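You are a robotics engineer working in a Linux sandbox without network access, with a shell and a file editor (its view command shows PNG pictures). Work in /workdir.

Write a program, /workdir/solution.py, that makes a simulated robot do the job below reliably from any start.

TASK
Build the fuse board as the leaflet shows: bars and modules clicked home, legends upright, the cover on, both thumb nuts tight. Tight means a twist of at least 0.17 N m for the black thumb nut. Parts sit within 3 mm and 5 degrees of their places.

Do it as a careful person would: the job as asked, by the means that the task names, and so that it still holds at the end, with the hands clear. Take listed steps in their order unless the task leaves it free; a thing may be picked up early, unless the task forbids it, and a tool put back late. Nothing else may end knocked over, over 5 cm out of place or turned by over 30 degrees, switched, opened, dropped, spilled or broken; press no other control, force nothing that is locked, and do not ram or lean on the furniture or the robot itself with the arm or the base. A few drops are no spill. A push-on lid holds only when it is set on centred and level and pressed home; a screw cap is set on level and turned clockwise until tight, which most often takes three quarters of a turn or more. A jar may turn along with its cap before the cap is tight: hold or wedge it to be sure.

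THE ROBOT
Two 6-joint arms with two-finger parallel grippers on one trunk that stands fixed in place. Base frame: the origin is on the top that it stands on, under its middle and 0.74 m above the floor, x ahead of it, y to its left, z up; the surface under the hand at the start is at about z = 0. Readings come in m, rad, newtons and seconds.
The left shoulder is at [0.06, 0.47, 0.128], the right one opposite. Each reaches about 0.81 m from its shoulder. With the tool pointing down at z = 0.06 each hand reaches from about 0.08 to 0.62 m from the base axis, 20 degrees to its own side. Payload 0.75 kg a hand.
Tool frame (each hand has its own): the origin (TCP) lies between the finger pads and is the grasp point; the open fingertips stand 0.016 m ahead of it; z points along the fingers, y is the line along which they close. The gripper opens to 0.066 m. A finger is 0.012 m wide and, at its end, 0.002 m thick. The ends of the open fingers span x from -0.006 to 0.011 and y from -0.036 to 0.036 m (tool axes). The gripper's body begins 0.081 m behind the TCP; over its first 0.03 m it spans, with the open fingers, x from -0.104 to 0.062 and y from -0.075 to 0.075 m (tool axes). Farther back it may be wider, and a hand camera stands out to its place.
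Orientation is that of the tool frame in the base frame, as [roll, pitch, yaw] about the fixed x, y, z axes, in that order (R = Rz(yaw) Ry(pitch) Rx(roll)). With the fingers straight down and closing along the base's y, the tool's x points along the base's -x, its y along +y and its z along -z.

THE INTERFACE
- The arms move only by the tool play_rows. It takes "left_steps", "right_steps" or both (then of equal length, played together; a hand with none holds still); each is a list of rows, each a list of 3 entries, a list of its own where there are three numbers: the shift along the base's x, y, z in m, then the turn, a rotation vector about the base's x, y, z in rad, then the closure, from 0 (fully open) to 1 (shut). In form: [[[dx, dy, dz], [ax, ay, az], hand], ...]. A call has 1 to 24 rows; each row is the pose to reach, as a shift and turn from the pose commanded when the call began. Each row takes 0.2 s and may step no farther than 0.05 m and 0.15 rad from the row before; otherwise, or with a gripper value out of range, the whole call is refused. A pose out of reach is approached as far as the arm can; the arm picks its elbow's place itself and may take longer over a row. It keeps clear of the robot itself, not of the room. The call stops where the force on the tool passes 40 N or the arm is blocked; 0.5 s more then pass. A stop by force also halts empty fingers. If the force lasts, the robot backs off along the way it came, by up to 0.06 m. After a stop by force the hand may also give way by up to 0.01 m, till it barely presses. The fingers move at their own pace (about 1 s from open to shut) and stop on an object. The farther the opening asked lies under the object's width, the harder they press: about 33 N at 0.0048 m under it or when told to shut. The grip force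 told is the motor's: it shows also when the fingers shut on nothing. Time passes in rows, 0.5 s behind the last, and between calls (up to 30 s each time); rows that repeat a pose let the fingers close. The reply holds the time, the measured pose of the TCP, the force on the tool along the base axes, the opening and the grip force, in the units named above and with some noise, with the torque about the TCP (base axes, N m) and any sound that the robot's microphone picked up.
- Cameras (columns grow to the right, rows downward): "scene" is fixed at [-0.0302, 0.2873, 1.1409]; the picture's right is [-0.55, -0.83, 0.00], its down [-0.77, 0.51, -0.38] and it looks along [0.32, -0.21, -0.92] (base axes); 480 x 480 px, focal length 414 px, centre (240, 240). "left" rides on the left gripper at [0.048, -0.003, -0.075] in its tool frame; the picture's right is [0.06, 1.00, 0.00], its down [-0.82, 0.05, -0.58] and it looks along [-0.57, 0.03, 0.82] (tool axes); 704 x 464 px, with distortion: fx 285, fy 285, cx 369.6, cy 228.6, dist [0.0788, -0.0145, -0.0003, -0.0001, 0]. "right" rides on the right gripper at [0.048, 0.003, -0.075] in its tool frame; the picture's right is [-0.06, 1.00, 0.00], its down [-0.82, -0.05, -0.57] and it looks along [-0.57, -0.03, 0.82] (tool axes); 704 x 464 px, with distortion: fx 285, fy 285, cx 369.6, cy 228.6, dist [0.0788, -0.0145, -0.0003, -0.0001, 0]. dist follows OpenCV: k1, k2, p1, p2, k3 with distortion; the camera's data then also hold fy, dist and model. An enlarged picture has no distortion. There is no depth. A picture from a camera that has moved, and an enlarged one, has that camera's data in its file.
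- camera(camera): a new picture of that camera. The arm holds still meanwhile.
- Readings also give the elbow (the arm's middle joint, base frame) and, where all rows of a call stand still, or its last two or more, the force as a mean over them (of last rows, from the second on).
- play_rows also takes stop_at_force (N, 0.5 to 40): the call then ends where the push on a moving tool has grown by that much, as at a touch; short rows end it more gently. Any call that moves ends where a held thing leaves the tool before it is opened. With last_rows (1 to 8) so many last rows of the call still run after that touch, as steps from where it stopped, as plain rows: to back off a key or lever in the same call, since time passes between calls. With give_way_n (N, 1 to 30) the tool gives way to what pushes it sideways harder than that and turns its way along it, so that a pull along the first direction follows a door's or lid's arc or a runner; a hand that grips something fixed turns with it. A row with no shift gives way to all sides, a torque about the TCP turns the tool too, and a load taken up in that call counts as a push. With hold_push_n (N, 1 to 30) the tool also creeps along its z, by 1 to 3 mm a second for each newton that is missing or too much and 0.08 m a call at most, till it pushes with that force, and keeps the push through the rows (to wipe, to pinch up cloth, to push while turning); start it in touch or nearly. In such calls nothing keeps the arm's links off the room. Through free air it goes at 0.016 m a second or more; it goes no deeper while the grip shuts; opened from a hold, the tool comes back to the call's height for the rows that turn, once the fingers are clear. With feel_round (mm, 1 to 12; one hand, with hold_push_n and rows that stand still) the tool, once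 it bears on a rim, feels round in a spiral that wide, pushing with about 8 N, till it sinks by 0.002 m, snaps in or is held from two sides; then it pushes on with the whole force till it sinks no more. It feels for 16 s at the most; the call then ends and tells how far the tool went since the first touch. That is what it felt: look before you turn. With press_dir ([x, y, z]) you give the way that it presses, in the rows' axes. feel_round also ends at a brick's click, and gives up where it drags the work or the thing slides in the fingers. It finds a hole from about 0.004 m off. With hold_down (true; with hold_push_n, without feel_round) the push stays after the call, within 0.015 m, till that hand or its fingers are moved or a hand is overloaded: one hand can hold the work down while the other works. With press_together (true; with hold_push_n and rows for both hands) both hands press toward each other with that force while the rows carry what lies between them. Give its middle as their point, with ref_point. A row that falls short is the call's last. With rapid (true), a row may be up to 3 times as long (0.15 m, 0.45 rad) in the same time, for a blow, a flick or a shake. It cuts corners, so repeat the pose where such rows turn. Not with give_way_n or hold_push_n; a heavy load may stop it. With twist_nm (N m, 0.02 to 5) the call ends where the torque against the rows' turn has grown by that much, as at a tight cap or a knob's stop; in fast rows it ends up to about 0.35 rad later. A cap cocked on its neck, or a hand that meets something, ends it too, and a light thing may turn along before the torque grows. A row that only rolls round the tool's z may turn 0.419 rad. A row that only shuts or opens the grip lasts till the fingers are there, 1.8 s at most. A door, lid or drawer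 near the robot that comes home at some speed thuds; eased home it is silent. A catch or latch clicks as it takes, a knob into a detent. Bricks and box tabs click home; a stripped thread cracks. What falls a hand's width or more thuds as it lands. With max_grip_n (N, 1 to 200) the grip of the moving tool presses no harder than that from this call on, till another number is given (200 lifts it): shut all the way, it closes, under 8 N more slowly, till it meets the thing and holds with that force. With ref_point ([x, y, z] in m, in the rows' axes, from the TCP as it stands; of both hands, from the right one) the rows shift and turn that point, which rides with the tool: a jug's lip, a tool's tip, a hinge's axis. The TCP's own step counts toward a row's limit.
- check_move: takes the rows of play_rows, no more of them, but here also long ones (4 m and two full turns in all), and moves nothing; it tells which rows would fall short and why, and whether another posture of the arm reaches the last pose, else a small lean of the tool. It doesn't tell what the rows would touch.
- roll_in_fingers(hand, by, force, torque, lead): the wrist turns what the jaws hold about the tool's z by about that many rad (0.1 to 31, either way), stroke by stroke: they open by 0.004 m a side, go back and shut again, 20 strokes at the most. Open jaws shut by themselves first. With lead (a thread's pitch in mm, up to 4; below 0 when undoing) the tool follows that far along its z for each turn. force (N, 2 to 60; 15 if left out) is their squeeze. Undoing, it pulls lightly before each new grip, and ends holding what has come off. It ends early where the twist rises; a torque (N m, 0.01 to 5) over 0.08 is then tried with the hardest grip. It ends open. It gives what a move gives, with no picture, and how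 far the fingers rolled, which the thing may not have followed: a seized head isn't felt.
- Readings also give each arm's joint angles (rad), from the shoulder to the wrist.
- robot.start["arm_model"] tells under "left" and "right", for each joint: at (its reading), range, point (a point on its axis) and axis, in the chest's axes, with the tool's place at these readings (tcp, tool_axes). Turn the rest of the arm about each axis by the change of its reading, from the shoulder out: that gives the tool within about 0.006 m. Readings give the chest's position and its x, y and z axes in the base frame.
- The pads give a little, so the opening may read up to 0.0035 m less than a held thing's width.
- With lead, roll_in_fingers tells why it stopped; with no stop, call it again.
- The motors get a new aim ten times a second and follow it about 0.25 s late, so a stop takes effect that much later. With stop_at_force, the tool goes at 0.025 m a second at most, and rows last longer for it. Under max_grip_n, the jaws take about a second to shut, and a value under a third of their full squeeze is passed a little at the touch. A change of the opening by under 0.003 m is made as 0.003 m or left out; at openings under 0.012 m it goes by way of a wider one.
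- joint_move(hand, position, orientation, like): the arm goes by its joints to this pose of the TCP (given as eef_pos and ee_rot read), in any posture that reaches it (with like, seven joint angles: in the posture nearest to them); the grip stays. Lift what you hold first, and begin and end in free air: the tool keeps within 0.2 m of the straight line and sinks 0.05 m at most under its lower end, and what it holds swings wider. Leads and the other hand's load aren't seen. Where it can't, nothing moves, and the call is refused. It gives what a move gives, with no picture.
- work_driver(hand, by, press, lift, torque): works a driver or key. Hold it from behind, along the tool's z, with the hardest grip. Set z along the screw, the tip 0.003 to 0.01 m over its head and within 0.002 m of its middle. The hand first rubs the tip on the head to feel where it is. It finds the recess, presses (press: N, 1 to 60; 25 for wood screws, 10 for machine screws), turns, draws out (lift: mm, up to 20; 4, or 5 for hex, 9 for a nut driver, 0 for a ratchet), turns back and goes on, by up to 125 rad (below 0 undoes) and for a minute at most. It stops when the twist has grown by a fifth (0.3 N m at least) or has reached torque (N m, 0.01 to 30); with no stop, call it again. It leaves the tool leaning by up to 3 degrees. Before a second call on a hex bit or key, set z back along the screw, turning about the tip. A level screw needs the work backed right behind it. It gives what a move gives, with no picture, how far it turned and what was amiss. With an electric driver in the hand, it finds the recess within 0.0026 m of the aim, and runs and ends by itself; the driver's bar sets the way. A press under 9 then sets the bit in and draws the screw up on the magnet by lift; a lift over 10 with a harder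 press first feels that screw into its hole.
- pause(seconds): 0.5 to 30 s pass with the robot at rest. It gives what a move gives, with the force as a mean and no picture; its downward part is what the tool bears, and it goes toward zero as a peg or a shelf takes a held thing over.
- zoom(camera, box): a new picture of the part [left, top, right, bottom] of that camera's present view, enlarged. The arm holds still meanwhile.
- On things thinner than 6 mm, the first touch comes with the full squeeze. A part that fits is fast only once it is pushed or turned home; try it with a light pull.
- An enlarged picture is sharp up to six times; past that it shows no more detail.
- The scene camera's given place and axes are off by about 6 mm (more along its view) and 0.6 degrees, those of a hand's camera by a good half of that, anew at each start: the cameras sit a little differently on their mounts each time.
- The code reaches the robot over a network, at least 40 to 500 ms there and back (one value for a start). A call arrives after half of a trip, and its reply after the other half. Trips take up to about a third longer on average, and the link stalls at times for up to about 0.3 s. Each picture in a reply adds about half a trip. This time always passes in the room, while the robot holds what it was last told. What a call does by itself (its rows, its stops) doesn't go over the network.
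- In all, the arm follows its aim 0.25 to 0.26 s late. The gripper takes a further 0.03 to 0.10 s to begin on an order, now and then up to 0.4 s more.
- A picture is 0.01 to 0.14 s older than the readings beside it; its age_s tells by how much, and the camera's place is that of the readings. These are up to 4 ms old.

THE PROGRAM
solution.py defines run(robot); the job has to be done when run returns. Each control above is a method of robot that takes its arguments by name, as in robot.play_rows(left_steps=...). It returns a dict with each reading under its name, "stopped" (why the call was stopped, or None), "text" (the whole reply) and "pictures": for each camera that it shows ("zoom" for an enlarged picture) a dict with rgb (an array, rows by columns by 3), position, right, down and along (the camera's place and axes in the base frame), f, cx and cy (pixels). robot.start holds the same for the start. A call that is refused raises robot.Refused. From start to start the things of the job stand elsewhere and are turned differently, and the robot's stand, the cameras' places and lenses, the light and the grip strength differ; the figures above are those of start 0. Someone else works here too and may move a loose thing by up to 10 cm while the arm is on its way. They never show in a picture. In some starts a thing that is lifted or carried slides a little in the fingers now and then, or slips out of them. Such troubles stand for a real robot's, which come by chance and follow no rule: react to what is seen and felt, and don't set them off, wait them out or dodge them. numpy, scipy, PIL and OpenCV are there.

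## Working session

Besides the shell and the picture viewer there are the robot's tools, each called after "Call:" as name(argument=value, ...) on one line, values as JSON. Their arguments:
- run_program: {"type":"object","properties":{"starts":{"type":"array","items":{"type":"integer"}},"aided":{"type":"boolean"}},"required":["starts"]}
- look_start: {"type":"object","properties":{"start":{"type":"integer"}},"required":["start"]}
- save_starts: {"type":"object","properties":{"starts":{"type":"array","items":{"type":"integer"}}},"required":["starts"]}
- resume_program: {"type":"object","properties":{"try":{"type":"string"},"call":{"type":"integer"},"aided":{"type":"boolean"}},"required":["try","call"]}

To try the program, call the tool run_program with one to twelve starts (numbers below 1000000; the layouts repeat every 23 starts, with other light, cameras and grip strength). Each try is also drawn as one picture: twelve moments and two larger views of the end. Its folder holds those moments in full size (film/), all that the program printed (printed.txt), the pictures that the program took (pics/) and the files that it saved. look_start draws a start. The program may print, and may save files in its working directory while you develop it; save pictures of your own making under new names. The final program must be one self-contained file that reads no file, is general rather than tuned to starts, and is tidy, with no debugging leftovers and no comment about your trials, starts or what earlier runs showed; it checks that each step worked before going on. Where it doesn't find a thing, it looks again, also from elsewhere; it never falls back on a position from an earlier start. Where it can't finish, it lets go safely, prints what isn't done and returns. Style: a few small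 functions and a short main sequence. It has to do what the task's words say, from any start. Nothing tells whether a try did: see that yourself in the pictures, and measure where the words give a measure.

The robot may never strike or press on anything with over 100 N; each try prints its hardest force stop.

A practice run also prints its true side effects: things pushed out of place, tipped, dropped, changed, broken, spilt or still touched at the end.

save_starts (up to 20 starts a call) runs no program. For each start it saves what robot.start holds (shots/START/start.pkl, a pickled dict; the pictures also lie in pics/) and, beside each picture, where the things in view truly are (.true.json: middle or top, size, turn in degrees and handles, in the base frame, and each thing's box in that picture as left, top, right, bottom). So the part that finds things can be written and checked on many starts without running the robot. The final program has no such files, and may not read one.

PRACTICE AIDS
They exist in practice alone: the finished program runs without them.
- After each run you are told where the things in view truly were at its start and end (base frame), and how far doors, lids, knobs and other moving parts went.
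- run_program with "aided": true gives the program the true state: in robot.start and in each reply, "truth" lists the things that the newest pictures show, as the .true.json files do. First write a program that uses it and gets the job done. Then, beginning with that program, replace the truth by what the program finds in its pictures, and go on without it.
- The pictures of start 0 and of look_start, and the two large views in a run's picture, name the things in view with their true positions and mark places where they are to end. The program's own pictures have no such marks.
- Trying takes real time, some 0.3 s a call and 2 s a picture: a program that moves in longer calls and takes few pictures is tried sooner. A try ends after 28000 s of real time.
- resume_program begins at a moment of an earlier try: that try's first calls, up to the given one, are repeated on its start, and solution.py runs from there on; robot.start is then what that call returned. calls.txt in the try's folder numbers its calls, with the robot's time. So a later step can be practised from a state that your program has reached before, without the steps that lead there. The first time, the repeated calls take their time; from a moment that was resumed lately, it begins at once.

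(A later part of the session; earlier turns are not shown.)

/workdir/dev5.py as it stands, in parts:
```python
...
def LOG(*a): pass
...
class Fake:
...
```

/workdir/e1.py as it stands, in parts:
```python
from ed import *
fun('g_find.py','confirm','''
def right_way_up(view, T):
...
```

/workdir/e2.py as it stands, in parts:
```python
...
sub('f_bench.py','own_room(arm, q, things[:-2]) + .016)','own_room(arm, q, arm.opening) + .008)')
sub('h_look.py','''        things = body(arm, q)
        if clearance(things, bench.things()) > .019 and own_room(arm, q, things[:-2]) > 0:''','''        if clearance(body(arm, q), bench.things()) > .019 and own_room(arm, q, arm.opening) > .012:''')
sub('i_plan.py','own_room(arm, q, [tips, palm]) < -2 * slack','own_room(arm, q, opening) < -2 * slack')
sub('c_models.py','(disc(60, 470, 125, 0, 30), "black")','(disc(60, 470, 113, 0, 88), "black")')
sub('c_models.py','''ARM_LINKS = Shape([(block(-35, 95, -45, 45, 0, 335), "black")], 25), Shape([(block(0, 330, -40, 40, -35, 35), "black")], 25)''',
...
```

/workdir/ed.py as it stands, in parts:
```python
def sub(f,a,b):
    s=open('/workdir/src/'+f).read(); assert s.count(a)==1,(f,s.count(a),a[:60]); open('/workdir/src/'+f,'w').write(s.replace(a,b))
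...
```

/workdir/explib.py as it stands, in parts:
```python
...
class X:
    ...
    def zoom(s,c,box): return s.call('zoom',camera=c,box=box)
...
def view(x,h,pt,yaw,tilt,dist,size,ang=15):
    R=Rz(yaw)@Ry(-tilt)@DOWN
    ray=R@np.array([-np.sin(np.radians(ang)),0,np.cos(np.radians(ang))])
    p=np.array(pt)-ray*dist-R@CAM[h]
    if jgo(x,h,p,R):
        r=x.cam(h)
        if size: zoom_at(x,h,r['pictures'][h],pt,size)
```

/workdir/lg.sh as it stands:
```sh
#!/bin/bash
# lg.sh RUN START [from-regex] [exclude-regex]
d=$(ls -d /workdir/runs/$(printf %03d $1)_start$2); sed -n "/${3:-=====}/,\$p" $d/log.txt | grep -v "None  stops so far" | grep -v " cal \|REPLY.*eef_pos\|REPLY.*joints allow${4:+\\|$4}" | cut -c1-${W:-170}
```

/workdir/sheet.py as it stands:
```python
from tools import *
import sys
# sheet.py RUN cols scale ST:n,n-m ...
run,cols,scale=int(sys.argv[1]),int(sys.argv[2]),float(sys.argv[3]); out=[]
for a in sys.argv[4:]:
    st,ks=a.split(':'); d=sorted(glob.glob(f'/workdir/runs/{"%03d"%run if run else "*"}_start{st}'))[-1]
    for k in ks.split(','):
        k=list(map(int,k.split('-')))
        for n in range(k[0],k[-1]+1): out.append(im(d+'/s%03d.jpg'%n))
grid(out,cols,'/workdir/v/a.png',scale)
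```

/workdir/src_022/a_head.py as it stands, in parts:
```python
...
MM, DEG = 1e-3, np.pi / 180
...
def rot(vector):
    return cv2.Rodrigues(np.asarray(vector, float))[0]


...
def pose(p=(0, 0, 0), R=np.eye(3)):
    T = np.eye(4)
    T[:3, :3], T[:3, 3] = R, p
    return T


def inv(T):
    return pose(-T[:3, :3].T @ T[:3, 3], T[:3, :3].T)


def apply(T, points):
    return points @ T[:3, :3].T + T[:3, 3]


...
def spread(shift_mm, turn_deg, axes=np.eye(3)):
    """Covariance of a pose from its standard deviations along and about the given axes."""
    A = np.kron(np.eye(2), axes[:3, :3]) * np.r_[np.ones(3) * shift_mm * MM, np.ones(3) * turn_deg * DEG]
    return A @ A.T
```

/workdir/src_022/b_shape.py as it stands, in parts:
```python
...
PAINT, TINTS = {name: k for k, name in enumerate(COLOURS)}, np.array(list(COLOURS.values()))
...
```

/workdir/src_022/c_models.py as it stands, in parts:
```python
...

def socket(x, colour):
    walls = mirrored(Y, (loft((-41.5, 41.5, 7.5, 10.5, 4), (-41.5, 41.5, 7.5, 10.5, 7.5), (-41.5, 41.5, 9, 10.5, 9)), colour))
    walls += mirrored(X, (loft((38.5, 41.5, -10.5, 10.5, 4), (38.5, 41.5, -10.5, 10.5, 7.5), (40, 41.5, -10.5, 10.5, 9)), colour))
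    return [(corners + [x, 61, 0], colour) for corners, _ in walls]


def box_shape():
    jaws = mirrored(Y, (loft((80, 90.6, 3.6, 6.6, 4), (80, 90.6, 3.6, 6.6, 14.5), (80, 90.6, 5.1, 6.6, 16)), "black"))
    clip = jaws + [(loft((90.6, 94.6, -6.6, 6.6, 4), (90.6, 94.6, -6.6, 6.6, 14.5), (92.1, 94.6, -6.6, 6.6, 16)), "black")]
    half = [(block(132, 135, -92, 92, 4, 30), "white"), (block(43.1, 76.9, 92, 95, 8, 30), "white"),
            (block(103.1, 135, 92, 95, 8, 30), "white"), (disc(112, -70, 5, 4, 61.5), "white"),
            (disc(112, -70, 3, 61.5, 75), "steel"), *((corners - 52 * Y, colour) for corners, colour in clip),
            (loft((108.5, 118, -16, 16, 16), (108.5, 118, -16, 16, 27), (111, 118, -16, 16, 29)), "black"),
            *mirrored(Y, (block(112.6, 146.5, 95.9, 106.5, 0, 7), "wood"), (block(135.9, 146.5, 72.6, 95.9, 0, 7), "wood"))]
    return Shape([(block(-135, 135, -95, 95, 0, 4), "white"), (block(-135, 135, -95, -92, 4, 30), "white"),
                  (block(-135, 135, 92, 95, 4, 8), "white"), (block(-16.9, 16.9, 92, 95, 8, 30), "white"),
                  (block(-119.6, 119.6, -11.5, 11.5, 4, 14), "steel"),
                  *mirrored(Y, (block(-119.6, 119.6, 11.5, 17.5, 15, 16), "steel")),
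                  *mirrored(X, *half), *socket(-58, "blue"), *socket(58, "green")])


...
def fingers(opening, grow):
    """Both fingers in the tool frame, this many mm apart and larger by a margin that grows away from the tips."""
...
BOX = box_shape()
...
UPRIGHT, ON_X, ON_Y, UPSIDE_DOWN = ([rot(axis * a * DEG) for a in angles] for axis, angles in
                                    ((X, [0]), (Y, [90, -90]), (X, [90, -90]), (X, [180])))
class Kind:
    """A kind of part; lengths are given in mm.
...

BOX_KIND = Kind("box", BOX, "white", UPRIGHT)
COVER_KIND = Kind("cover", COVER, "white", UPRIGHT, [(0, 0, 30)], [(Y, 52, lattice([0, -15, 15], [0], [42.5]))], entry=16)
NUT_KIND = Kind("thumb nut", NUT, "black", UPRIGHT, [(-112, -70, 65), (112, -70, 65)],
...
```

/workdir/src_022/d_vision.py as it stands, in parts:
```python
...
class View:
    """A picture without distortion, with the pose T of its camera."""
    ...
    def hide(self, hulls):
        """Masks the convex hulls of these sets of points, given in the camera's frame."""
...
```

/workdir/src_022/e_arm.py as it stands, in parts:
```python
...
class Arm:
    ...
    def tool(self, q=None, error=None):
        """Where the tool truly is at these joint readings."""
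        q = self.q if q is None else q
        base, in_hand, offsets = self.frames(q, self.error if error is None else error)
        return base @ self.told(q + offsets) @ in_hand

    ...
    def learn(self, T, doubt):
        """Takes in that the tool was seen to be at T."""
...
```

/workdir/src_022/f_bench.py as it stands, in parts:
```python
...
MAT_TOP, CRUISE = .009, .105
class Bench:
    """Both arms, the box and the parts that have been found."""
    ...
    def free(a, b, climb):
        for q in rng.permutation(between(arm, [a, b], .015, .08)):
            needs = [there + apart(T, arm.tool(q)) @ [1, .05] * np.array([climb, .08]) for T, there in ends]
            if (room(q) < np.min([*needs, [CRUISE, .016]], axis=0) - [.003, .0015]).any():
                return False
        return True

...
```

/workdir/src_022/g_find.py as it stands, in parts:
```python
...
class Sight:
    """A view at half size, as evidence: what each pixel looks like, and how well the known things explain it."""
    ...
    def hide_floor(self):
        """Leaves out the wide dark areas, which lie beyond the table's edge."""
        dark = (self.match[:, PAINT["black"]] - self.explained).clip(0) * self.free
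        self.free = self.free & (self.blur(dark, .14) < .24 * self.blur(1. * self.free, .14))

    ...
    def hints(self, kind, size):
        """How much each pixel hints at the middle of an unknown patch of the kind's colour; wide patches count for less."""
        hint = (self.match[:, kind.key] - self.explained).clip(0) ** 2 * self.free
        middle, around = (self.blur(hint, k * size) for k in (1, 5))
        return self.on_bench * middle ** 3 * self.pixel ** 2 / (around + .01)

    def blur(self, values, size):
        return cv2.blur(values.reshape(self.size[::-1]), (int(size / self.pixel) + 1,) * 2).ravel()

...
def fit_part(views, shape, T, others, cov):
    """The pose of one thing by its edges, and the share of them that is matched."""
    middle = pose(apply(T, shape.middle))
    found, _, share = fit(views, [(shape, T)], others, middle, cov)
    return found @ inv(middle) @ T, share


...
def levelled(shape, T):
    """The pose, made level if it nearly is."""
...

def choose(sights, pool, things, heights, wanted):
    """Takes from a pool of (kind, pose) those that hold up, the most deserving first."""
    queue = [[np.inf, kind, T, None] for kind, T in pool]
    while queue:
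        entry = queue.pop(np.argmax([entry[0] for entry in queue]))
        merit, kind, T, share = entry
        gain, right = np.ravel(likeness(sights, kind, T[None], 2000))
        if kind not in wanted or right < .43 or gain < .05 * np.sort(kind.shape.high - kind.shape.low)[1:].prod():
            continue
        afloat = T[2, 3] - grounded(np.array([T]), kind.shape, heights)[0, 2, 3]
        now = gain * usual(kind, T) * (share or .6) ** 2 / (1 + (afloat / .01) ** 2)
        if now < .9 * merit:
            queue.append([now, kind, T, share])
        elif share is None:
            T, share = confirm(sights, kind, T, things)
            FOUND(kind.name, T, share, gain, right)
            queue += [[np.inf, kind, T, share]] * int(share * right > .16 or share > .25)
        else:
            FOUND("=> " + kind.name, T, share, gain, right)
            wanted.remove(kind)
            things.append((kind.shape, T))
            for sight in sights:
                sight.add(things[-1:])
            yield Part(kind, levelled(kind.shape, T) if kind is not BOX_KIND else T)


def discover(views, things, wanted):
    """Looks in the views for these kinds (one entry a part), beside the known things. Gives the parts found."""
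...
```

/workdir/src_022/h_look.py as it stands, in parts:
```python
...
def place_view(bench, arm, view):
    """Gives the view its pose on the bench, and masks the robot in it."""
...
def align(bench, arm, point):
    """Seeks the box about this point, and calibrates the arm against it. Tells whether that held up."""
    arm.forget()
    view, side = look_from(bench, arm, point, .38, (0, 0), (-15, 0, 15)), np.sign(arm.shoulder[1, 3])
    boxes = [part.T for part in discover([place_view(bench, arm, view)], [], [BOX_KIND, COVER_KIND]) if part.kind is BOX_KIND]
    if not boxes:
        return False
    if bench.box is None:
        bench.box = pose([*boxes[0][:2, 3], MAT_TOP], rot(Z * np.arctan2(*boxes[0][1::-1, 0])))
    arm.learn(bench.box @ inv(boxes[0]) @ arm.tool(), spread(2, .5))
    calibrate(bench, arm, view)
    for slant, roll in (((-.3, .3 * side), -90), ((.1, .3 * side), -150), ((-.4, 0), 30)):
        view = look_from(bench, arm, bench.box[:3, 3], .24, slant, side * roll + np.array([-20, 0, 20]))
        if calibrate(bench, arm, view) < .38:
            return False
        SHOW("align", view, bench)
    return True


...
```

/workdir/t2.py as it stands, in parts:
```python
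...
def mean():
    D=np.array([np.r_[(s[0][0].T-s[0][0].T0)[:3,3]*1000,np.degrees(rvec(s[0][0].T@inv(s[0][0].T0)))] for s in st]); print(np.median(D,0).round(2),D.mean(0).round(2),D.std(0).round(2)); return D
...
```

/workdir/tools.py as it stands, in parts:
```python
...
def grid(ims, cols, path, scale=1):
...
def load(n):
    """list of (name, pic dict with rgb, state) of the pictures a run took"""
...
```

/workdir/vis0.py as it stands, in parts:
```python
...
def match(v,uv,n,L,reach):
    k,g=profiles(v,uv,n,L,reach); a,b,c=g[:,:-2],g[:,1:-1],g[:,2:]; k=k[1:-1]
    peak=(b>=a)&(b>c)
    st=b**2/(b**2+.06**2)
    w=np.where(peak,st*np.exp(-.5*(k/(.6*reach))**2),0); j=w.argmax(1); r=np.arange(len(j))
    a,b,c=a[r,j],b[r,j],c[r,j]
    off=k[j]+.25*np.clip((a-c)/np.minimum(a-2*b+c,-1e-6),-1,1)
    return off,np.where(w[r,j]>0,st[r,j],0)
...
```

View /workdir/v/a.png

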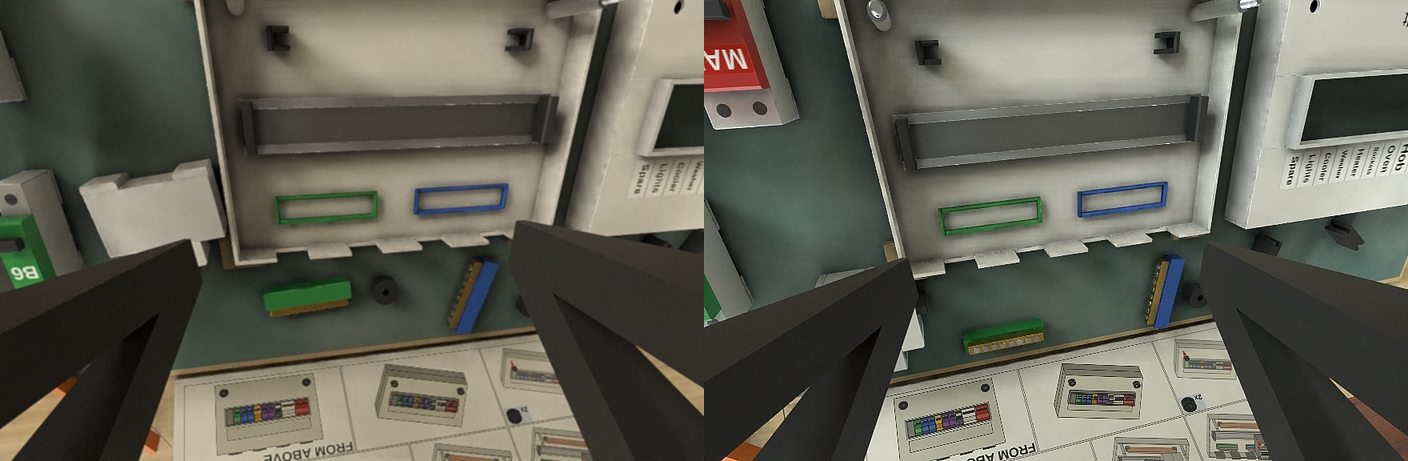

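```bash
cd /workdir && cat tools.py | head -40; cat > t74.py <<'E'
from dev5 import *
import dev5, json
def pic(f):
    j=json.load(open(f[:-4]+'.json')); j['rgb']=cv2.imread(f)[...,::-1].copy(); return j
def FOUND(name,T,share,gain,right): print('  ',name,T[:3,3]/MM,round(np.arctan2(T[1,0],T[0,0])/DEG),T[2,:3],round(share,2),round(gain*1e6),round(right,2))
dev5.FOUND=FOUND
out=[]
for st in (42,45):
    f=sorted(glob.glob(f'runs/022_start{st}/pics/*.png'))[-1]; v=View(pic(f))
    b=Bench(Fake()); T=v.T@inv(b.arms[1].mount)
    v.hide(apply(inv(v.T)@T,c) for c in fingers(66,1.2).corners)
    s=Sight(v,[]); f0=s.free.copy(); s.hide_floor()
    sh=s.size[::-1]
    out+= [np.repeat((x.reshape(sh)*255).astype(np.uint8)[...,None],3,2) for x in (s.free*.5+f0*.5,s.on_bench*1.,s.match[:,0],s.explained,s.hints(BOX_KIND,.1)/s.hints(BOX_KIND,.1).max())]
    print(st); discover([v],[],[BOX_KIND,COVER_KIND])
grid(out,5,'v/a.png',.8)
E
OMP_NUM_THREADS=1 python t74.py
```

```text
import pickle, json, numpy as np, cv2
from PIL import Image
def start(n): return pickle.load(open(f'/workdir/shots/{n}/start.pkl','rb'))
def grid(ims, cols, path, scale=1):
    h=max(i.shape[0] for i in ims); w=max(i.shape[1] for i in ims)
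    rows=(len(ims)+cols-1)//cols
    G=np.zeros((rows*h,cols*w,3),np.uint8)
    for k,i in enumerate(ims):
        if i.ndim==2: i=np.dstack([i]*3)
        G[k//cols*h:k//cols*h+i.shape[0],k%cols*w:k%cols*w+i.shape[1]]=i
    if scale!=1: G=cv2.resize(G,None,fx=scale,fy=scale,interpolation=cv2.INTER_AREA if scale<1 else cv2.INTER_CUBIC)
    Image.fromarray(G).save(path)
import glob
def im(p): return np.array(Image.open(p).convert('RGB'))
def rd(n): return sorted(glob.glob(f'/workdir/runs/{n:03d}_*'))[0]
def pics(n): return sorted(glob.glob(rd(n)+'/pics/*.png'))
from scipy.spatial.transform import Rotation as Rot
def load(n):
    """list of (name, pic dict with rgb, state) of the pictures a run took"""
    L=pickle.load(open(rd(n)+'/log.pkl','rb'))
    P=[p for p in pics(n) if not p.split('/')[-1].startswith('000')]
    out=[];i=0
    for l in L:
        for c,d in l['pics'].items():
            p=P[i]; i+=1; assert c in p,(c,p)
            d=dict(d); d['rgb']=im(p); d['id']=int(p.split('/')[-1][:3]); d['cam']=l['args'].get('camera'); d['kind']=c; d['state']=l['state']; d['n']=l['n']; out.append(d)
    return out
def gam(a,g=.6): return np.clip(255*(a/255.)**g,0,255).astype(np.uint8)
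def lab(a,t):
    a=np.ascontiguousarray(a); cv2.putText(a,str(t),(5,25),0,.8,(255,255,0),2); return a
42
   box [298.04 173.94  -8.39] 96 [-0.06  0.05  1.  ] 0.1 12192 0.69
   box [633.76  85.84   8.94] -92 [-0.05  0.38  0.93] 0.24 11408 0.68
   cover [305.08 175.8   -4.34] -92 [-0.18  0.02  0.98] 0.17 11390 0.76
   box [333.75 416.52   3.17] 85 [ 0.15 -0.08  0.99] 0.13 10933 0.8
   cover [322.54 401.26  -4.31] 88 [0.02 0.02 1.  ] 0.28 10781 0.94
   cover [298.52 183.82  -7.66] -88 [-0.11 -0.05  0.99] 0.16 10747 0.76
   box [711.2  100.22  -0.52] -96 [ 0.02 -0.15  0.99] 0.2 10728 0.81
   cover [275.49 221.97   0.52] -6 [ 0.07 -0.31  0.95] 0.24 10281 0.74
   cover [658.85  99.36   1.51] -71 [ 0.01 -0.04  1.  ] 0.17 10225 0.81
   cover [611.31 117.06 -11.56] 91 [ 0.11 -0.03  0.99] 0.26 10050 0.8
   box [271.95 207.21  -7.04] 56 [0.04 0.11 0.99] 0.09 9479 0.64
   box [680.53 286.1   -3.74] 50 [ 0.03 -0.02  1.  ] 0.16 8477 0.79
   box [647.77 -97.25  -3.83] -114 [-0.07 -0.01  1.  ] 0.17 8399 0.75
   cover [632.42 280.7   -1.16] 88 [0.04 0.04 1.  ] 0.19 8089 0.89
   cover [614.71 -82.35  -8.99] -97 [ 0.08 -0.18  0.98] 0.3 7934 0.81
   cover [654.57 -78.97  -0.82] -114 [0.   0.03 1.  ] 0.16 7576 0.81
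   cover [144.29 119.95   5.15] 178 [-0.02 -0.04  1.  ] 0.23 7500 0.9
   box [474.21 275.5   -1.95] -3 [ 0.17 -0.02  0.99] 0.13 7240 0.63
   cover [470.18 248.82   2.68] 20 [ 0.03 -0.    1.  ] 0.17 6650 0.68
   cover [297.57  -4.94 -19.04] -92 [-0.02 -0.01  1.  ] 0.19 5148 0.6
   => cover [322.54 401.26  -4.31] 88 [0.02 0.02 1.  ] 0.28 9484 0.87
   => box [711.2  100.22  -0.52] -96 [ 0.02 -0.15  0.99] 0.2 10432 0.82
45
   box [301.67  93.55   3.2 ] 90 [-0.04  0.01  1.  ] 0.16 14078 0.73
   cover [297.84 104.13   1.22] 92 [ 0.17 -0.12  0.98] 0.2 13289 0.82
   cover [298.63 332.35   3.4 ] -89 [-0.01 -0.03  1.  ] 0.5 11368 0.93
   cover [648.85  76.2    2.06] 99 [-0.07  0.06  1.  ] 0.24 10803 0.85
   box [685.82  70.03  -0.02] -90 [-0.03  0.08  1.  ] 0.25 10693 0.77
   cover [256.48 145.64  -5.24] 0 [-0.03  0.06  1.  ] 0.24 10230 0.76
   box [648.12  61.53  -5.09] -64 [-0.12 -0.05  0.99] 0.17 10188 0.68
   cover [627.69  97.1   -5.75] 136 [ 0.01 -0.01  1.  ] 0.21 9034 0.8
   cover [274.97 186.99 -10.06] -178 [0.08 0.14 0.99] 0.24 8988 0.74
   box [630.43 -42.   -10.44] -86 [-0.09  0.27  0.96] 0.26 8529 0.73
   cover [649.68  77.31  -0.68] 1 [ 0.1  -0.02  0.99] 0.3 8399 0.79
   box [246.48 161.67   3.28] -163 [0.04 0.11 0.99] 0.13 8379 0.63
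   box [285.83 341.83  -6.67] 94 [0.21 0.16 0.96] 0.14 8350 0.69
   box [623.76 256.    -5.88] 20 [-0.01 -0.08  1.  ] 0.2 8157 0.79
   => cover [298.63 332.35   3.4 ] -89 [-0.01 -0.03  1.  ] 0.5 11441 0.91
   box [165.07 -32.92  -0.57] -159 [-0.03  0.    1.  ] 0.08 6496 0.7
   => box [685.82  70.03  -0.02] -90 [-0.03  0.08  1.  ] 0.25 11175 0.76
```

View /workdir/v/a.png

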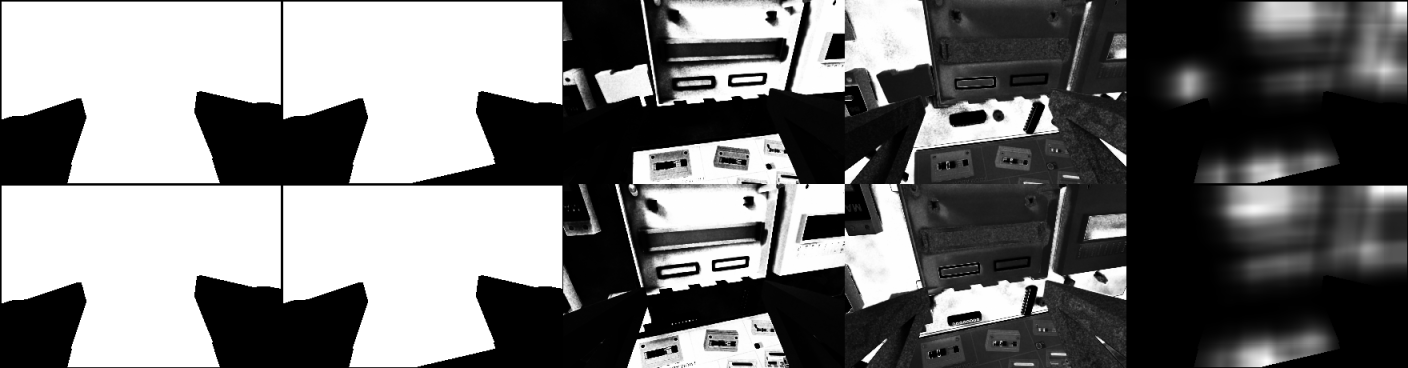

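```bash
cd /workdir && export OMP_NUM_THREADS=1 && python - <<'E'
from ed import *
sub('g_find.py','''    def blur(self, values, size):''','''    def patches(self, colour, height):
        """The middles of the patches of a colour, taken to lie at this height."""
        eye, shown = self.view.T[:3, 3], self.on_bench & (self.match[:, PAINT[colour]] > self.match[:, :3].max(1).clip(.1))
        count, labels = cv2.connectedComponents(np.uint8(self.blur(1. * shown, .008) > .01).reshape(self.size[::-1]))
        rays = [self.rays[shown & (labels.ravel() == k)] for k in range(1, count)]
        return [eye + (some / some[:, 2:]).mean(0) * (height - eye[2]) for some in rays if len(some) * self.pixel ** 2 > 1e-4]

    def blur(self, values, size):''')
sub('g_find.py','''def choose(sights,''','''def box_in(view):
    """The box's pose in a view and the share of its edges matched; its blue and its green socket give the first guess."""
    sight, fits = Sight(view, []), [(None, 0)]
    for blue, green in itertools.product(*(sight.patches(colour, MAT_TOP + SOCKET[2] * MM) for colour in ("blue", "green"))):
        if abs(np.linalg.norm(green - blue) - 2 * SOCKET[0] * MM) < .02:
            T = pose(green, rot(Z * np.arctan2(*(green - blue)[1::-1]))) @ pose(-SOCKET * MM)
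            fits += [fit_part([view], BOX, T, [], spread([6, 6, 8], [3, 3, 4]))]
    return max(fits, key=itemgetter(1))


def choose(sights,''')
sub('g_find.py','''levelled(kind.shape, T) if kind is not BOX_KIND else T)''','''levelled(kind.shape, T))''')
sub('c_models.py','''BOX_KIND = Kind("box", BOX, "white", UPRIGHT)
''','')
sub('c_models.py','''def socket(x, colour):''','''SOCKET = np.array([58, 61, 8])


def socket(side, colour):''')
sub('c_models.py','''corners + [x, 61, 0], colour)''','''corners + SOCKET * [side, 1, 0], colour)''')
sub('c_models.py','''*socket(-58, "blue"), *socket(58, "green")''','''*socket(-1, "blue"), *socket(1, "green")''')
sub('h_look.py','''    boxes = [part.T for part in discover([place_view(bench, arm, view)], [], [BOX_KIND, COVER_KIND]) if part.kind is BOX_KIND]
    if not boxes:
        return False
    if bench.box is None:
        bench.box = pose([*boxes[0][:2, 3], MAT_TOP], rot(Z * np.arctan2(*boxes[0][1::-1, 0])))
    arm.learn(bench.box @ inv(boxes[0]) @ arm.tool(), spread(2, .5))
''','''    box, share = box_in(place_view(bench, arm, view))
    LOG("box seen", share, None if box is None else box[:3, 3] / MM)
    if share < .35:
        return False
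    if bench.box is None:
        bench.box = pose([*box[:2, 3], MAT_TOP], rot(Z * np.arctan2(*box[1::-1, 0])))
    arm.learn(bench.box @ inv(box) @ arm.tool(), spread(2, .5))
''')
E
cat > t75.py <<'E'
from dev5 import *
import dev5, json
def pic(f):
    j=json.load(open(f[:-4]+'.json')); j['rgb']=cv2.imread(f)[...,::-1].copy(); return j
b=Bench(Fake())
for d in sorted(glob.glob('runs/01[2-9]_*')+glob.glob('runs/02*_*')):
    res=[]
    for f in sorted(glob.glob(d+'/pics/*zoom.png'))[:16]:
        v=View(pic(f)); 
        if abs(v.T[2,3]-.38)>.03: continue
        if len(res)==2: break
        T=v.T@inv(b.arms[1].mount)
        v.hide(apply(inv(v.T)@T,c) for c in fingers(66,2).corners)
        T,s=box_in(v); res.append('%s %.2f %s'%(f[-12:-9],s,None if T is None else (T[:3,3]/MM).round()))
    print(d[5:],*res,sep=' | ',flush=True)
E
time python t75.py
```

```text
012_start17
012_start3
012_start6
013_start10
013_start7
013_start8
014_start7
014_start8
015_start11
015_start12
015_start14
015_start15
015_start16
015_start18
015_start19
015_start21
015_start22
016_start7
016_start8
017_start0
017_start2
017_start20
017_start7
018_start0
018_start2
018_start20
018_start7
019_start0
019_start1
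019_start2
019_start20
019_start3
019_start4
019_start5
019_start6
020_start5
021_start30 | 006 0.51 [293.  25.  15.] | 019 0.45 [316.  23.  -8.]
021_start31 | 005 0.49 [299.  -5.   8.] | 018 0.50 [322.   2.   6.]
021_start32 | 006 0.50 [310.  30.   7.] | 019 0.49 [305.  51.  17.]
021_start33 | 006 0.55 [311.  19.  10.] | 019 0.45 [319.   9.   5.]
021_start34 | 006 0.49 [325.  35.   9.] | 019 0.52 [303.  41.  14.]
021_start35 | 006 0.50 [277.  46.  13.] | 019 0.48 [311.  35.  10.]
021_start36 | 006 0.53 [318.  50.   1.] | 019 0.51 [302.  37.  11.]
021_start37 | 006 0.52 [310.  34.   5.] | 019 0.47 [314.  22.  -0.]
021_start38 | 006 0.53 [292.  35.  10.] | 019 0.49 [292.  53.  26.]
021_start39 | 006 0.51 [304.  34.  10.] | 019 0.51 [305.  37.  12.]
021_start40 | 006 0.53 [306. -15.  15.] | 019 0.51 [296.  -8.  14.]
021_start41 | 006 0.51 [313.  44.   9.] | 019 0.52 [298.  32.  15.]
022_start32 | 017 0.52 [310.  30.   7.] | 042 0.49 [305.  51.  18.]
022_start33 | 017 0.55 [311.  18.  10.] | 042 0.44 [319.   8.   4.]
022_start42 | 017 0.47 [317.  61.  -2.] | 042 0.47 [294.  59.  28.]
022_start43 | 017 0.51 [295.  42.   8.] | 042 0.50 [321.  34.  -2.]
022_start44 | 017 0.50 [297.  12.  15.] | 042 0.51 [325.  43.  11.]
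022_start45 | 017 0.50 [315.  58.   0.] | 042 0.50 [301.  26.   8.]
022_start49 | 017 0.51 [298.  64.   4.] | 042 0.47 [313.  36.   6.]
022_start51 | 017 0.52 [297.  20.  17.] | 042 0.52 [302.  40.   3.]
022_start57 | 017 0.53 [320.  38.  14.] | 042 0.47 [298.  37.   5.]
022_start58 | 017 0.52 [281.  43.  13.] | 042 0.49 [314.  35.   8.]
real	0m16.401s
user	0m14.837s
sys	0m0.932s
```

```bash
cd /workdir && W=150 ./lg.sh 22 32 "===== 4" "above\|force" | sed -n 1,22p; W=150 ./lg.sh 22 32 "===== 5" "above\|force" | sed -n 1,75p; grep "=> " runs/022_start32/log.txt | head -30 | cut -c1-120
```

```text
  335 c119 ===== 4 blue neutral bar 671
  335 c119 pick blue neutral bar left 0.00 [28.0 0.00 13.0] [0.00 0.00 -1.0] 0.03
  340 c120 #44 part blue neutral bar 0.54 0.56 [-1.4 2.1 2.3 0.52 0.40 0.38]
  340 c120 #45 part blue neutral bar 0.54 0.56 [-1.4 2.1 2.4 0.52 0.40 0.38]
  345 c122 #46 part blue neutral bar 0.00 0.05 [-0.46 0.70 -0.69 1.1 0.60 -0.10]
  345 c122 #47 part blue neutral bar 0.00 0.04 [-0.50 0.31 -1.4 -0.19 -2.1 2.2]
  345 c122 SETBACK the blue neutral bar is not where it was
  357 c127 #50 search
  400 c142 #62 search
  441 c156 #74 search
  482 c170 => red main switch [243.7 -151.4 9.3] [-0.00 -0.01 1.00] 0.61 1061.5 0.61
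  482 c170 => purple breaker [244.1 -216.8 9.0] [0.00 -0.00 1.00] 0.57 1000.2 0.72
  482 c170 => busbar [374.8 -396.9 10.0] [0.02 0.01 1.00] 0.48 1130.4 0.71
  482 c170 => green breaker [369.3 -216.4 8.9] [0.00 -0.00 1.00] 0.55 673.8 0.65
  482 c170 => yellow breaker [244.0 -314.5 9.1] [-0.01 -0.01 1.00] 0.44 972.3 0.73
  482 c170 => blue breaker [243.7 -364.4 7.6] [-0.01 -0.02 1.00] 0.41 791.8 0.63
  482 c170 => green earth bar [458.8 -35.0 15.4] [0.00 1.00 -0.01] 0.37 845.8 0.68
  482 c170 => blue breaker [367.2 -266.9 6.6] [0.01 -0.05 1.00] 0.44 598.6 0.65
  482 c170 => purple breaker [368.4 -365.1 4.8] [-0.00 0.00 1.00] 0.41 497.8 0.58
  482 c170 => white trip switch [368.9 -151.2 8.8] [-0.00 -0.00 1.00] 0.59 2536.2 0.93
  482 c170 => grey blank [244.3 -265.9 9.1] [-0.00 0.01 1.00] 0.59 1431.9 0.92
  482 c170 => black breaker [367.3 -314.1 7.4] [-0.02 -0.04 1.00] 0.44 601.5 0.68
 1189 c393 ===== 5 green earth bar 1860
 1189 c393 pick green earth bar left 30.0 [0.00 4.0 12.0] [0.50 -0.87 0.00] 0.03
 1197 c394 #267 part green earth bar 0.34 0.69 [-0.18 0.39 0.89 0.37 -0.32 0.00]
 1197 c394 #268 part green earth bar 0.34 0.69 [-0.18 0.39 0.89 0.37 -0.32 0.00]
 1202 c396 #269 part green earth bar 0.29 0.25 [-0.44 0.58 0.85 0.11 0.14 0.00]
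 1202 c396 #270 part green earth bar 0.28 0.25 [-0.43 0.57 0.84 0.12 0.13 0.01]
 1205 c397 at grasp [0.20 0.16 -0.81 -0.06 -0.15 -0.19]
 1206 c398 width 22.9 24.0
 1208 c399 hand over [290.3 -16.0 143.3] [28.0 0.00 15.0] [0.00 0.00 -1.0]
 1212 c400 #271 load green earth bar 0.42 [1.3 -0.01 -1.5 -0.55 0.70 0.03]
 1212 c400 #272 load green earth bar 0.43 [1.3 -0.03 -1.5 -0.36 0.73 -0.08]
 1218 c402 #273 part green earth bar 0.52 0.49 [-0.24 0.42 1.5 0.01 0.48 0.52]
 1218 c402 #274 part green earth bar 0.53 0.49 [-0.23 0.41 1.5 0.01 0.47 0.53]
 1221 c403 #275 part green earth bar 0.51 0.48 [-0.18 0.42 -0.16 -0.10 -0.13 -0.10]
 1221 c403 #276 part green earth bar 0.51 0.48 [-0.18 0.42 -0.16 -0.09 -0.14 -0.11]
 1224 c404 at grasp [1.4 0.81 0.93 0.27 0.14 0.12]
 1226 c405 width 12.8 14.0
 1238 c410 #277 load green earth bar 0.45 [0.31 -0.03 0.51 0.16 -1.9 0.13]
 1242 c411 #278 load green earth bar 0.43 [0.74 -0.02 -0.59 0.03 1.6 -0.10]
 1242 c411 #279 load green earth bar 0.43 [0.75 -0.02 -0.61 0.02 1.7 -0.10]
 1245 c413 peck [0.53 0.40 1.0] [-0.36 0.52 1.0 0.05 -0.18 0.06] [-1.1 -0.70 7.4]
 1249 c415 pushed 16 [-0.81 0.21 0.51 0.16 0.07 0.37] False
 1252 c417 pushed 24 [0.03 -0.39 0.51 0.16 0.07 0.37] False
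 1257 c420 pushed 31 [-0.60 -0.04 0.47 0.10 -0.02 0.64] False
 1262 c423 pushed 37 [-0.05 -0.51 -0.60 0.21 0.03 0.37] False
 1263 c424 #280 load green earth bar 0.40 [-0.09 -0.07 -1.6 0.38 0.67 -0.03]
 1263 c424 #281 load green earth bar 0.40 [0.50 -0.04 -2.0 0.28 2.0 -0.05]
 1267 c426 peck [0.85 0.53 0.97] [-0.43 0.83 0.97 0.04 -0.29 0.16] [0.60 -0.40 12.2]
 1271 c428 pushed 16 [0.39 -0.21 1.5 0.17 -0.11 0.04] False
 1274 c430 pushed 24 [0.76 0.27 2.3 0.35 -0.24 -0.02] False
 1279 c433 pushed 31 [0.45 0.24 1.8 0.38 -0.20 0.02] False
 1284 c436 pushed 40 [0.50 0.39 2.4 0.38 -0.20 0.13] False
 1285 c437 #282 load green earth bar 0.43 [0.10 0.01 -0.69 0.33 0.60 -0.01]
 1285 c437 #283 load green earth bar 0.43 [0.12 -0.04 -0.72 0.45 0.63 0.01]
 1289 c439 peck [0.46 0.07 1.5] [0.00 0.45 1.5 -0.04 -0.13 0.10] [0.60 0.10 11.9]
 1292 c441 pushed 16 [-0.12 0.62 1.7 0.24 -0.12 0.22] False
 1296 c443 pushed 24 [0.57 -0.28 1.6 0.29 -0.15 0.11] False
 1300 c445 pushed 31 [0.21 -0.08 1.1 0.10 -0.22 0.16] False
 1305 c448 pushed 44 [-0.08 0.13 1.6 0.12 -0.10 0.01] False
 1306 c449 #284 load green earth bar 0.42 [0.09 -0.09 -0.80 0.24 0.49 0.07]
 1306 c449 #285 load green earth bar 0.42 [0.09 -0.12 -0.82 0.30 0.50 0.08]
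 1310 c451 peck [0.15 0.20 1.8] [-0.19 0.14 1.8 -0.06 -0.16 -0.01] [-0.80 -1.7 9.9]
 1314 c453 pushed 16 [1.1 -0.05 2.1 0.29 -0.14 0.10] False
 1318 c455 pushed 24 [0.69 -0.22 2.0 0.37 -0.12 0.09] False
 1321 c457 pushed 31 [0.47 -0.59 2.0 0.28 -0.06 0.03] False
 1326 c460 pushed 48 [0.34 0.17 2.6 0.43 -0.03 0.28] False
 1326 c460 SETBACK the green earth bar does not click home
 1331 c463 set down [460.0 -156.0 9.0] 1.9
 1335 c464 #286 load green earth bar 0.36 [0.16 0.15 -0.63 -0.43 0.58 -0.09]
 1335 c464 #287 load green earth bar 0.35 [0.14 0.14 -0.60 -0.39 0.50 -0.08]
 1339 c466 down [-0.03 0.39 0.60 -0.18 -0.20 0.09]
 1343 c469 pick green earth bar right 0.00 [0.00 0.00 13.0] [0.00 0.00 -1.0] 0.03
 1345 c470 #288 part green earth bar 0.56 0.57 [-0.52 -0.59 0.43 -0.17 0.24 -0.05]
 1345 c470 #289 part green earth bar 0.56 0.57 [-0.52 -0.59 0.43 -0.17 0.24 -0.05]
 1350 c472 #290 part green earth bar 0.51 0.50 [0.46 0.86 0.61 -0.43 -0.87 0.11]
 1350 c472 #291 part green earth bar 0.51 0.50 [0.47 0.86 0.61 -0.43 -0.88 0.10]
 1352 c473 at grasp [-0.16 0.79 0.10 0.08 -0.08 0.08]
 1354 c474 width 12.8 14.0
 1359 c476 #292 load green earth bar 0.41 [-0.71 0.01 -1.7 -0.01 -1.3 0.17]
 1359 c476 #293 load green earth bar 0.41 [-0.71 0.01 -1.7 -0.01 -1.3 0.16]
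 1362 c477 #294 load green earth bar 0.38 [-0.02 -0.06 0.02 0.14 -0.02 0.01]
 1362 c477 #295 load green earth bar 0.38 [-0.02 -0.06 0.01 0.14 -0.02 0.02]
 1366 c479 peck [0.08 0.27 0.87] [0.19 0.07 0.87 0.00 0.10 0.13] [0.00 -0.50 8.4]
 1369 c480 REPLY play_rows None snap 
 1370 c481 pushed 16 [-0.16 -0.07 -0.09 -0.03 -0.15 0.12] True
 1374 c484 ===== 6 busbar 2368
 1385 c487 => busbar [374.7 -396.8 7.9] [0.01 0.00 1.00] 0.50 1667.2 0.86
 1385 c487 #298 search
 1385 c487 shove busbar right [-30.6 -25.7 0.00] 34.4
 1396 c488 #299 part busbar 0.58 0.91 [-1.5 1.9 2.3 0.28 1.3 0.34]
 1405 c492 shoved [0.71 0.11 -0.45 0.01 -0.29 0.32] [-4.6 -0.40 2.1]
 1418 c498 => busbar [373.3 -404.7 5.6] [-0.02 0.95 -0.31] 0.27 1613.8 0.76
 1418 c498 #302 search
 1418 c498 pick busbar right 20.2 [-45.0 4.5 12.0] [0.17 -0.98 0.00] 0.04
 1435 c500 #303 part busbar 0.24 0.58 [0.51 -0.38 4.7 1.1 -0.58 0.26]
   25 c9 => box [299.4 33.0 11.5] [0.02 -0.01 1.00] 0.52 18179.4 0.81
   25 c9 => cover [302.3 338.2 6.6] [-0.01 0.01 1.00] 0.45 8789.0 0.91
   73 c20 => box [307.8 50.5 14.4] [-0.03 0.01 1.00] 0.50 18054.4 0.81
   73 c20 => cover [319.2 355.9 26.4] [-0.06 0.01 1.00] 0.46 8346.8 0.88
  127 c37 => cover [303.9 347.4 9.1] [-0.00 0.00 1.00] 0.61 31112.1 0.96
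  127 c37 => yellow breaker [244.9 -316.8 7.1] [-0.00 0.01 1.00] 0.50 977.4 0.73
  127 c37 => red main switch [244.8 -152.6 8.1] [-0.01 0.00 1.00] 0.46 983.4 0.62
  127 c37 => green breaker [369.9 -218.1 7.1] [-0.00 -0.00 1.00] 0.53 579.0 0.63
  127 c37 => blue breaker [367.8 -267.9 5.2] [0.01 -0.01 1.00] 0.50 701.4 0.68
  127 c37 => blue breaker [243.8 -366.0 6.8] [-0.01 -0.02 1.00] 0.44 898.9 0.68
  127 c37 => purple breaker [244.9 -218.1 5.3] [-0.02 0.01 1.00] 0.42 1011.7 0.71
  127 c37 => busbar [374.0 -398.8 11.1] [0.02 -0.00 1.00] 0.36 907.4 0.71
  127 c37 => green earth bar [459.3 -36.4 14.9] [0.01 1.00 -0.00] 0.34 870.4 0.68
  127 c37 => blue neutral bar [479.7 102.9 7.4] [-0.00 0.00 1.00] 0.40 506.3 0.66
  127 c37 => white trip switch [369.8 -152.7 7.7] [-0.00 -0.00 1.00] 0.57 2416.8 0.93
  127 c37 => grey blank [243.6 -268.4 6.0] [0.00 -0.01 1.00] 0.47 1620.3 0.95
  127 c37 => black breaker [368.4 -317.6 4.8] [0.01 0.00 1.00] 0.51 629.7 0.66
  127 c37 => thumb nut [473.7 187.6 11.2] [0.02 -0.00 1.00] 0.57 238.6 0.82
  127 c37 => grommet [497.9 376.4 9.5] [-0.01 -0.01 1.00] 0.49 196.1 0.75
  127 c37 => grommet [431.9 287.0 10.0] [-0.01 0.00 1.00] 0.42 262.9 0.80
  127 c37 => grommet [450.8 364.6 9.6] [-0.02 -0.01 1.00] 0.42 228.9 0.82
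  127 c37 => thumb nut [475.0 -102.8 8.5] [-0.01 0.02 1.00] 0.48 170.6 0.76
  127 c37 => grommet [422.8 192.7 9.5] [0.06 -0.11 0.99] 0.43 204.6 0.70
  127 c37 => purple breaker [367.1 -367.4 7.3] [0.02 -0.02 1.00] 0.45 484.0 0.61
  482 c170 => red main switch [243.7 -151.4 9.3] [-0.00 -0.01 1.00] 0.61 1061.5 0.61
  482 c170 => purple breaker [244.1 -216.8 9.0] [0.00 -0.00 1.00] 0.57 1000.2 0.72
  482 c170 => busbar [374.8 -396.9 10.0] [0.02 0.01 1.00] 0.48 1130.4 0.71
  482 c170 => green breaker [369.3 -216.4 8.9] [0.00 -0.00 1.00] 0.55 673.8 0.65
  482 c170 => yellow breaker [244.0 -314.5 9.1] [-0.01 -0.01 1.00] 0.44 972.3 0.73
  482 c170 => blue breaker [243.7 -364.4 7.6] [-0.01 -0.02 1.00] 0.41 791.8 0.63
```

```bash
cd /workdir && OMP_NUM_THREADS=1 python sheet.py 22 3 .66 32:44,46,48-50,299-303,304,306; W=150 ./lg.sh 22 32 "===== 6" "above\|force" | sed -n 8,45p
```

```text
 1418 c498 #302 search
 1418 c498 pick busbar right 20.2 [-45.0 4.5 12.0] [0.17 -0.98 0.00] 0.04
 1435 c500 #303 part busbar 0.24 0.58 [0.51 -0.38 4.7 1.1 -0.58 0.26]
 1435 c500 #304 part busbar 0.24 0.58 [0.67 -0.51 5.3 1.2 -0.91 0.21]
 1441 c502 #305 part busbar 0.31 0.53 [6.0 -2.7 11.4 6.3 0.05 0.10]
 1441 c502 #306 part busbar 0.35 0.55 [22.9 -0.82 4.8 2.7 -0.78 -0.24]
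 1444 c503 at grasp [0.18 0.62 0.03 -0.02 0.08 0.41]
 1446 c504 width 4.9 24.0
 1450 c507 SETBACK the fingers missed the busbar
 1453 c509 pick busbar right 27.6 [45.0 4.5 12.0] [-0.17 -0.98 0.00] 0.04
 1462 c511 #307 part busbar 0.31 0.65 [-0.23 0.24 1.8 -1.1 3.4 1.3]
 1462 c511 #308 part busbar 0.16 0.71 [-4.6 0.24 -10.6 -6.6 1.9 4.2]
 1467 c513 #309 part busbar 0.22 0.68 [-2.9 -1.8 -1.8 4.2 3.3 5.0]
 1467 c513 #310 part busbar 0.36 0.62 [-28.6 -12.2 0.47 1.9 -2.6 2.0]
 1471 c514 at grasp [0.39 1.4 1.4 -0.04 -0.19 -0.02]
 1472 c515 width 0.00 24.0
 1477 c518 SETBACK the fingers missed the busbar
 1479 c520 pick busbar right 33.5 [45.0 -3.0 12.0] [-0.34 -0.94 0.00] 0.04
 1482 c521 #311 part busbar 0.47 0.59 [2.2 -2.1 4.1 -2.6 -0.98 -0.38]
 1482 c521 #312 part busbar 0.46 0.59 [2.2 -2.2 4.1 -2.6 -0.89 -0.33]
 1487 c523 #313 part busbar 0.35 0.57 [-3.6 0.44 -0.30 5.3 0.41 -0.10]
 1487 c523 #314 part busbar 0.34 0.57 [-4.5 0.39 -0.29 5.3 0.37 -0.13]
 1490 c524 at grasp [-0.30 0.14 0.67 0.14 -0.08 0.00]
 1492 c525 width 9.3 24.0
 1496 c528 SETBACK the fingers missed the busbar
 1498 c530 pick busbar right 35.1 [45.0 -3.0 12.0] [-0.34 -0.94 0.00] 0.04
 1502 c531 #315 part busbar 0.50 0.61 [11.5 -11.5 -20.1 175.1 19.9 -27.7]
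 1502 c531 #316 part busbar 0.50 0.60 [4.5 -11.0 -0.69 -5.9 0.06 -0.79]
 1507 c533 #317 part busbar 0.37 0.58 [-3.4 0.27 -0.88 5.2 -0.62 -0.22]
 1507 c533 #318 part busbar 0.36 0.57 [-3.5 0.23 -0.82 5.1 -0.51 -0.17]
 1510 c534 at grasp [0.02 0.22 -0.29 0.05 -0.10 0.24]
 1512 c535 width 9.9 24.0
 1517 c538 SETBACK the fingers missed the busbar
 1519 c540 pick busbar right 34.2 [45.0 -3.0 12.0] [-0.34 -0.94 0.00] 0.04
 1522 c541 #319 part busbar 0.52 0.58 [4.5 -9.8 -0.12 -5.7 0.26 -2.4]
 1522 c541 #320 part busbar 0.52 0.58 [4.5 -9.8 -0.03 -5.7 0.42 -2.3]
 1527 c543 #321 part busbar 0.50 0.55 [-3.8 -0.80 -0.39 5.0 0.45 0.24]
 1527 c543 #322 part busbar 0.50 0.55 [-3.9 -0.75 -0.48 5.0 0.26 0.15]
```

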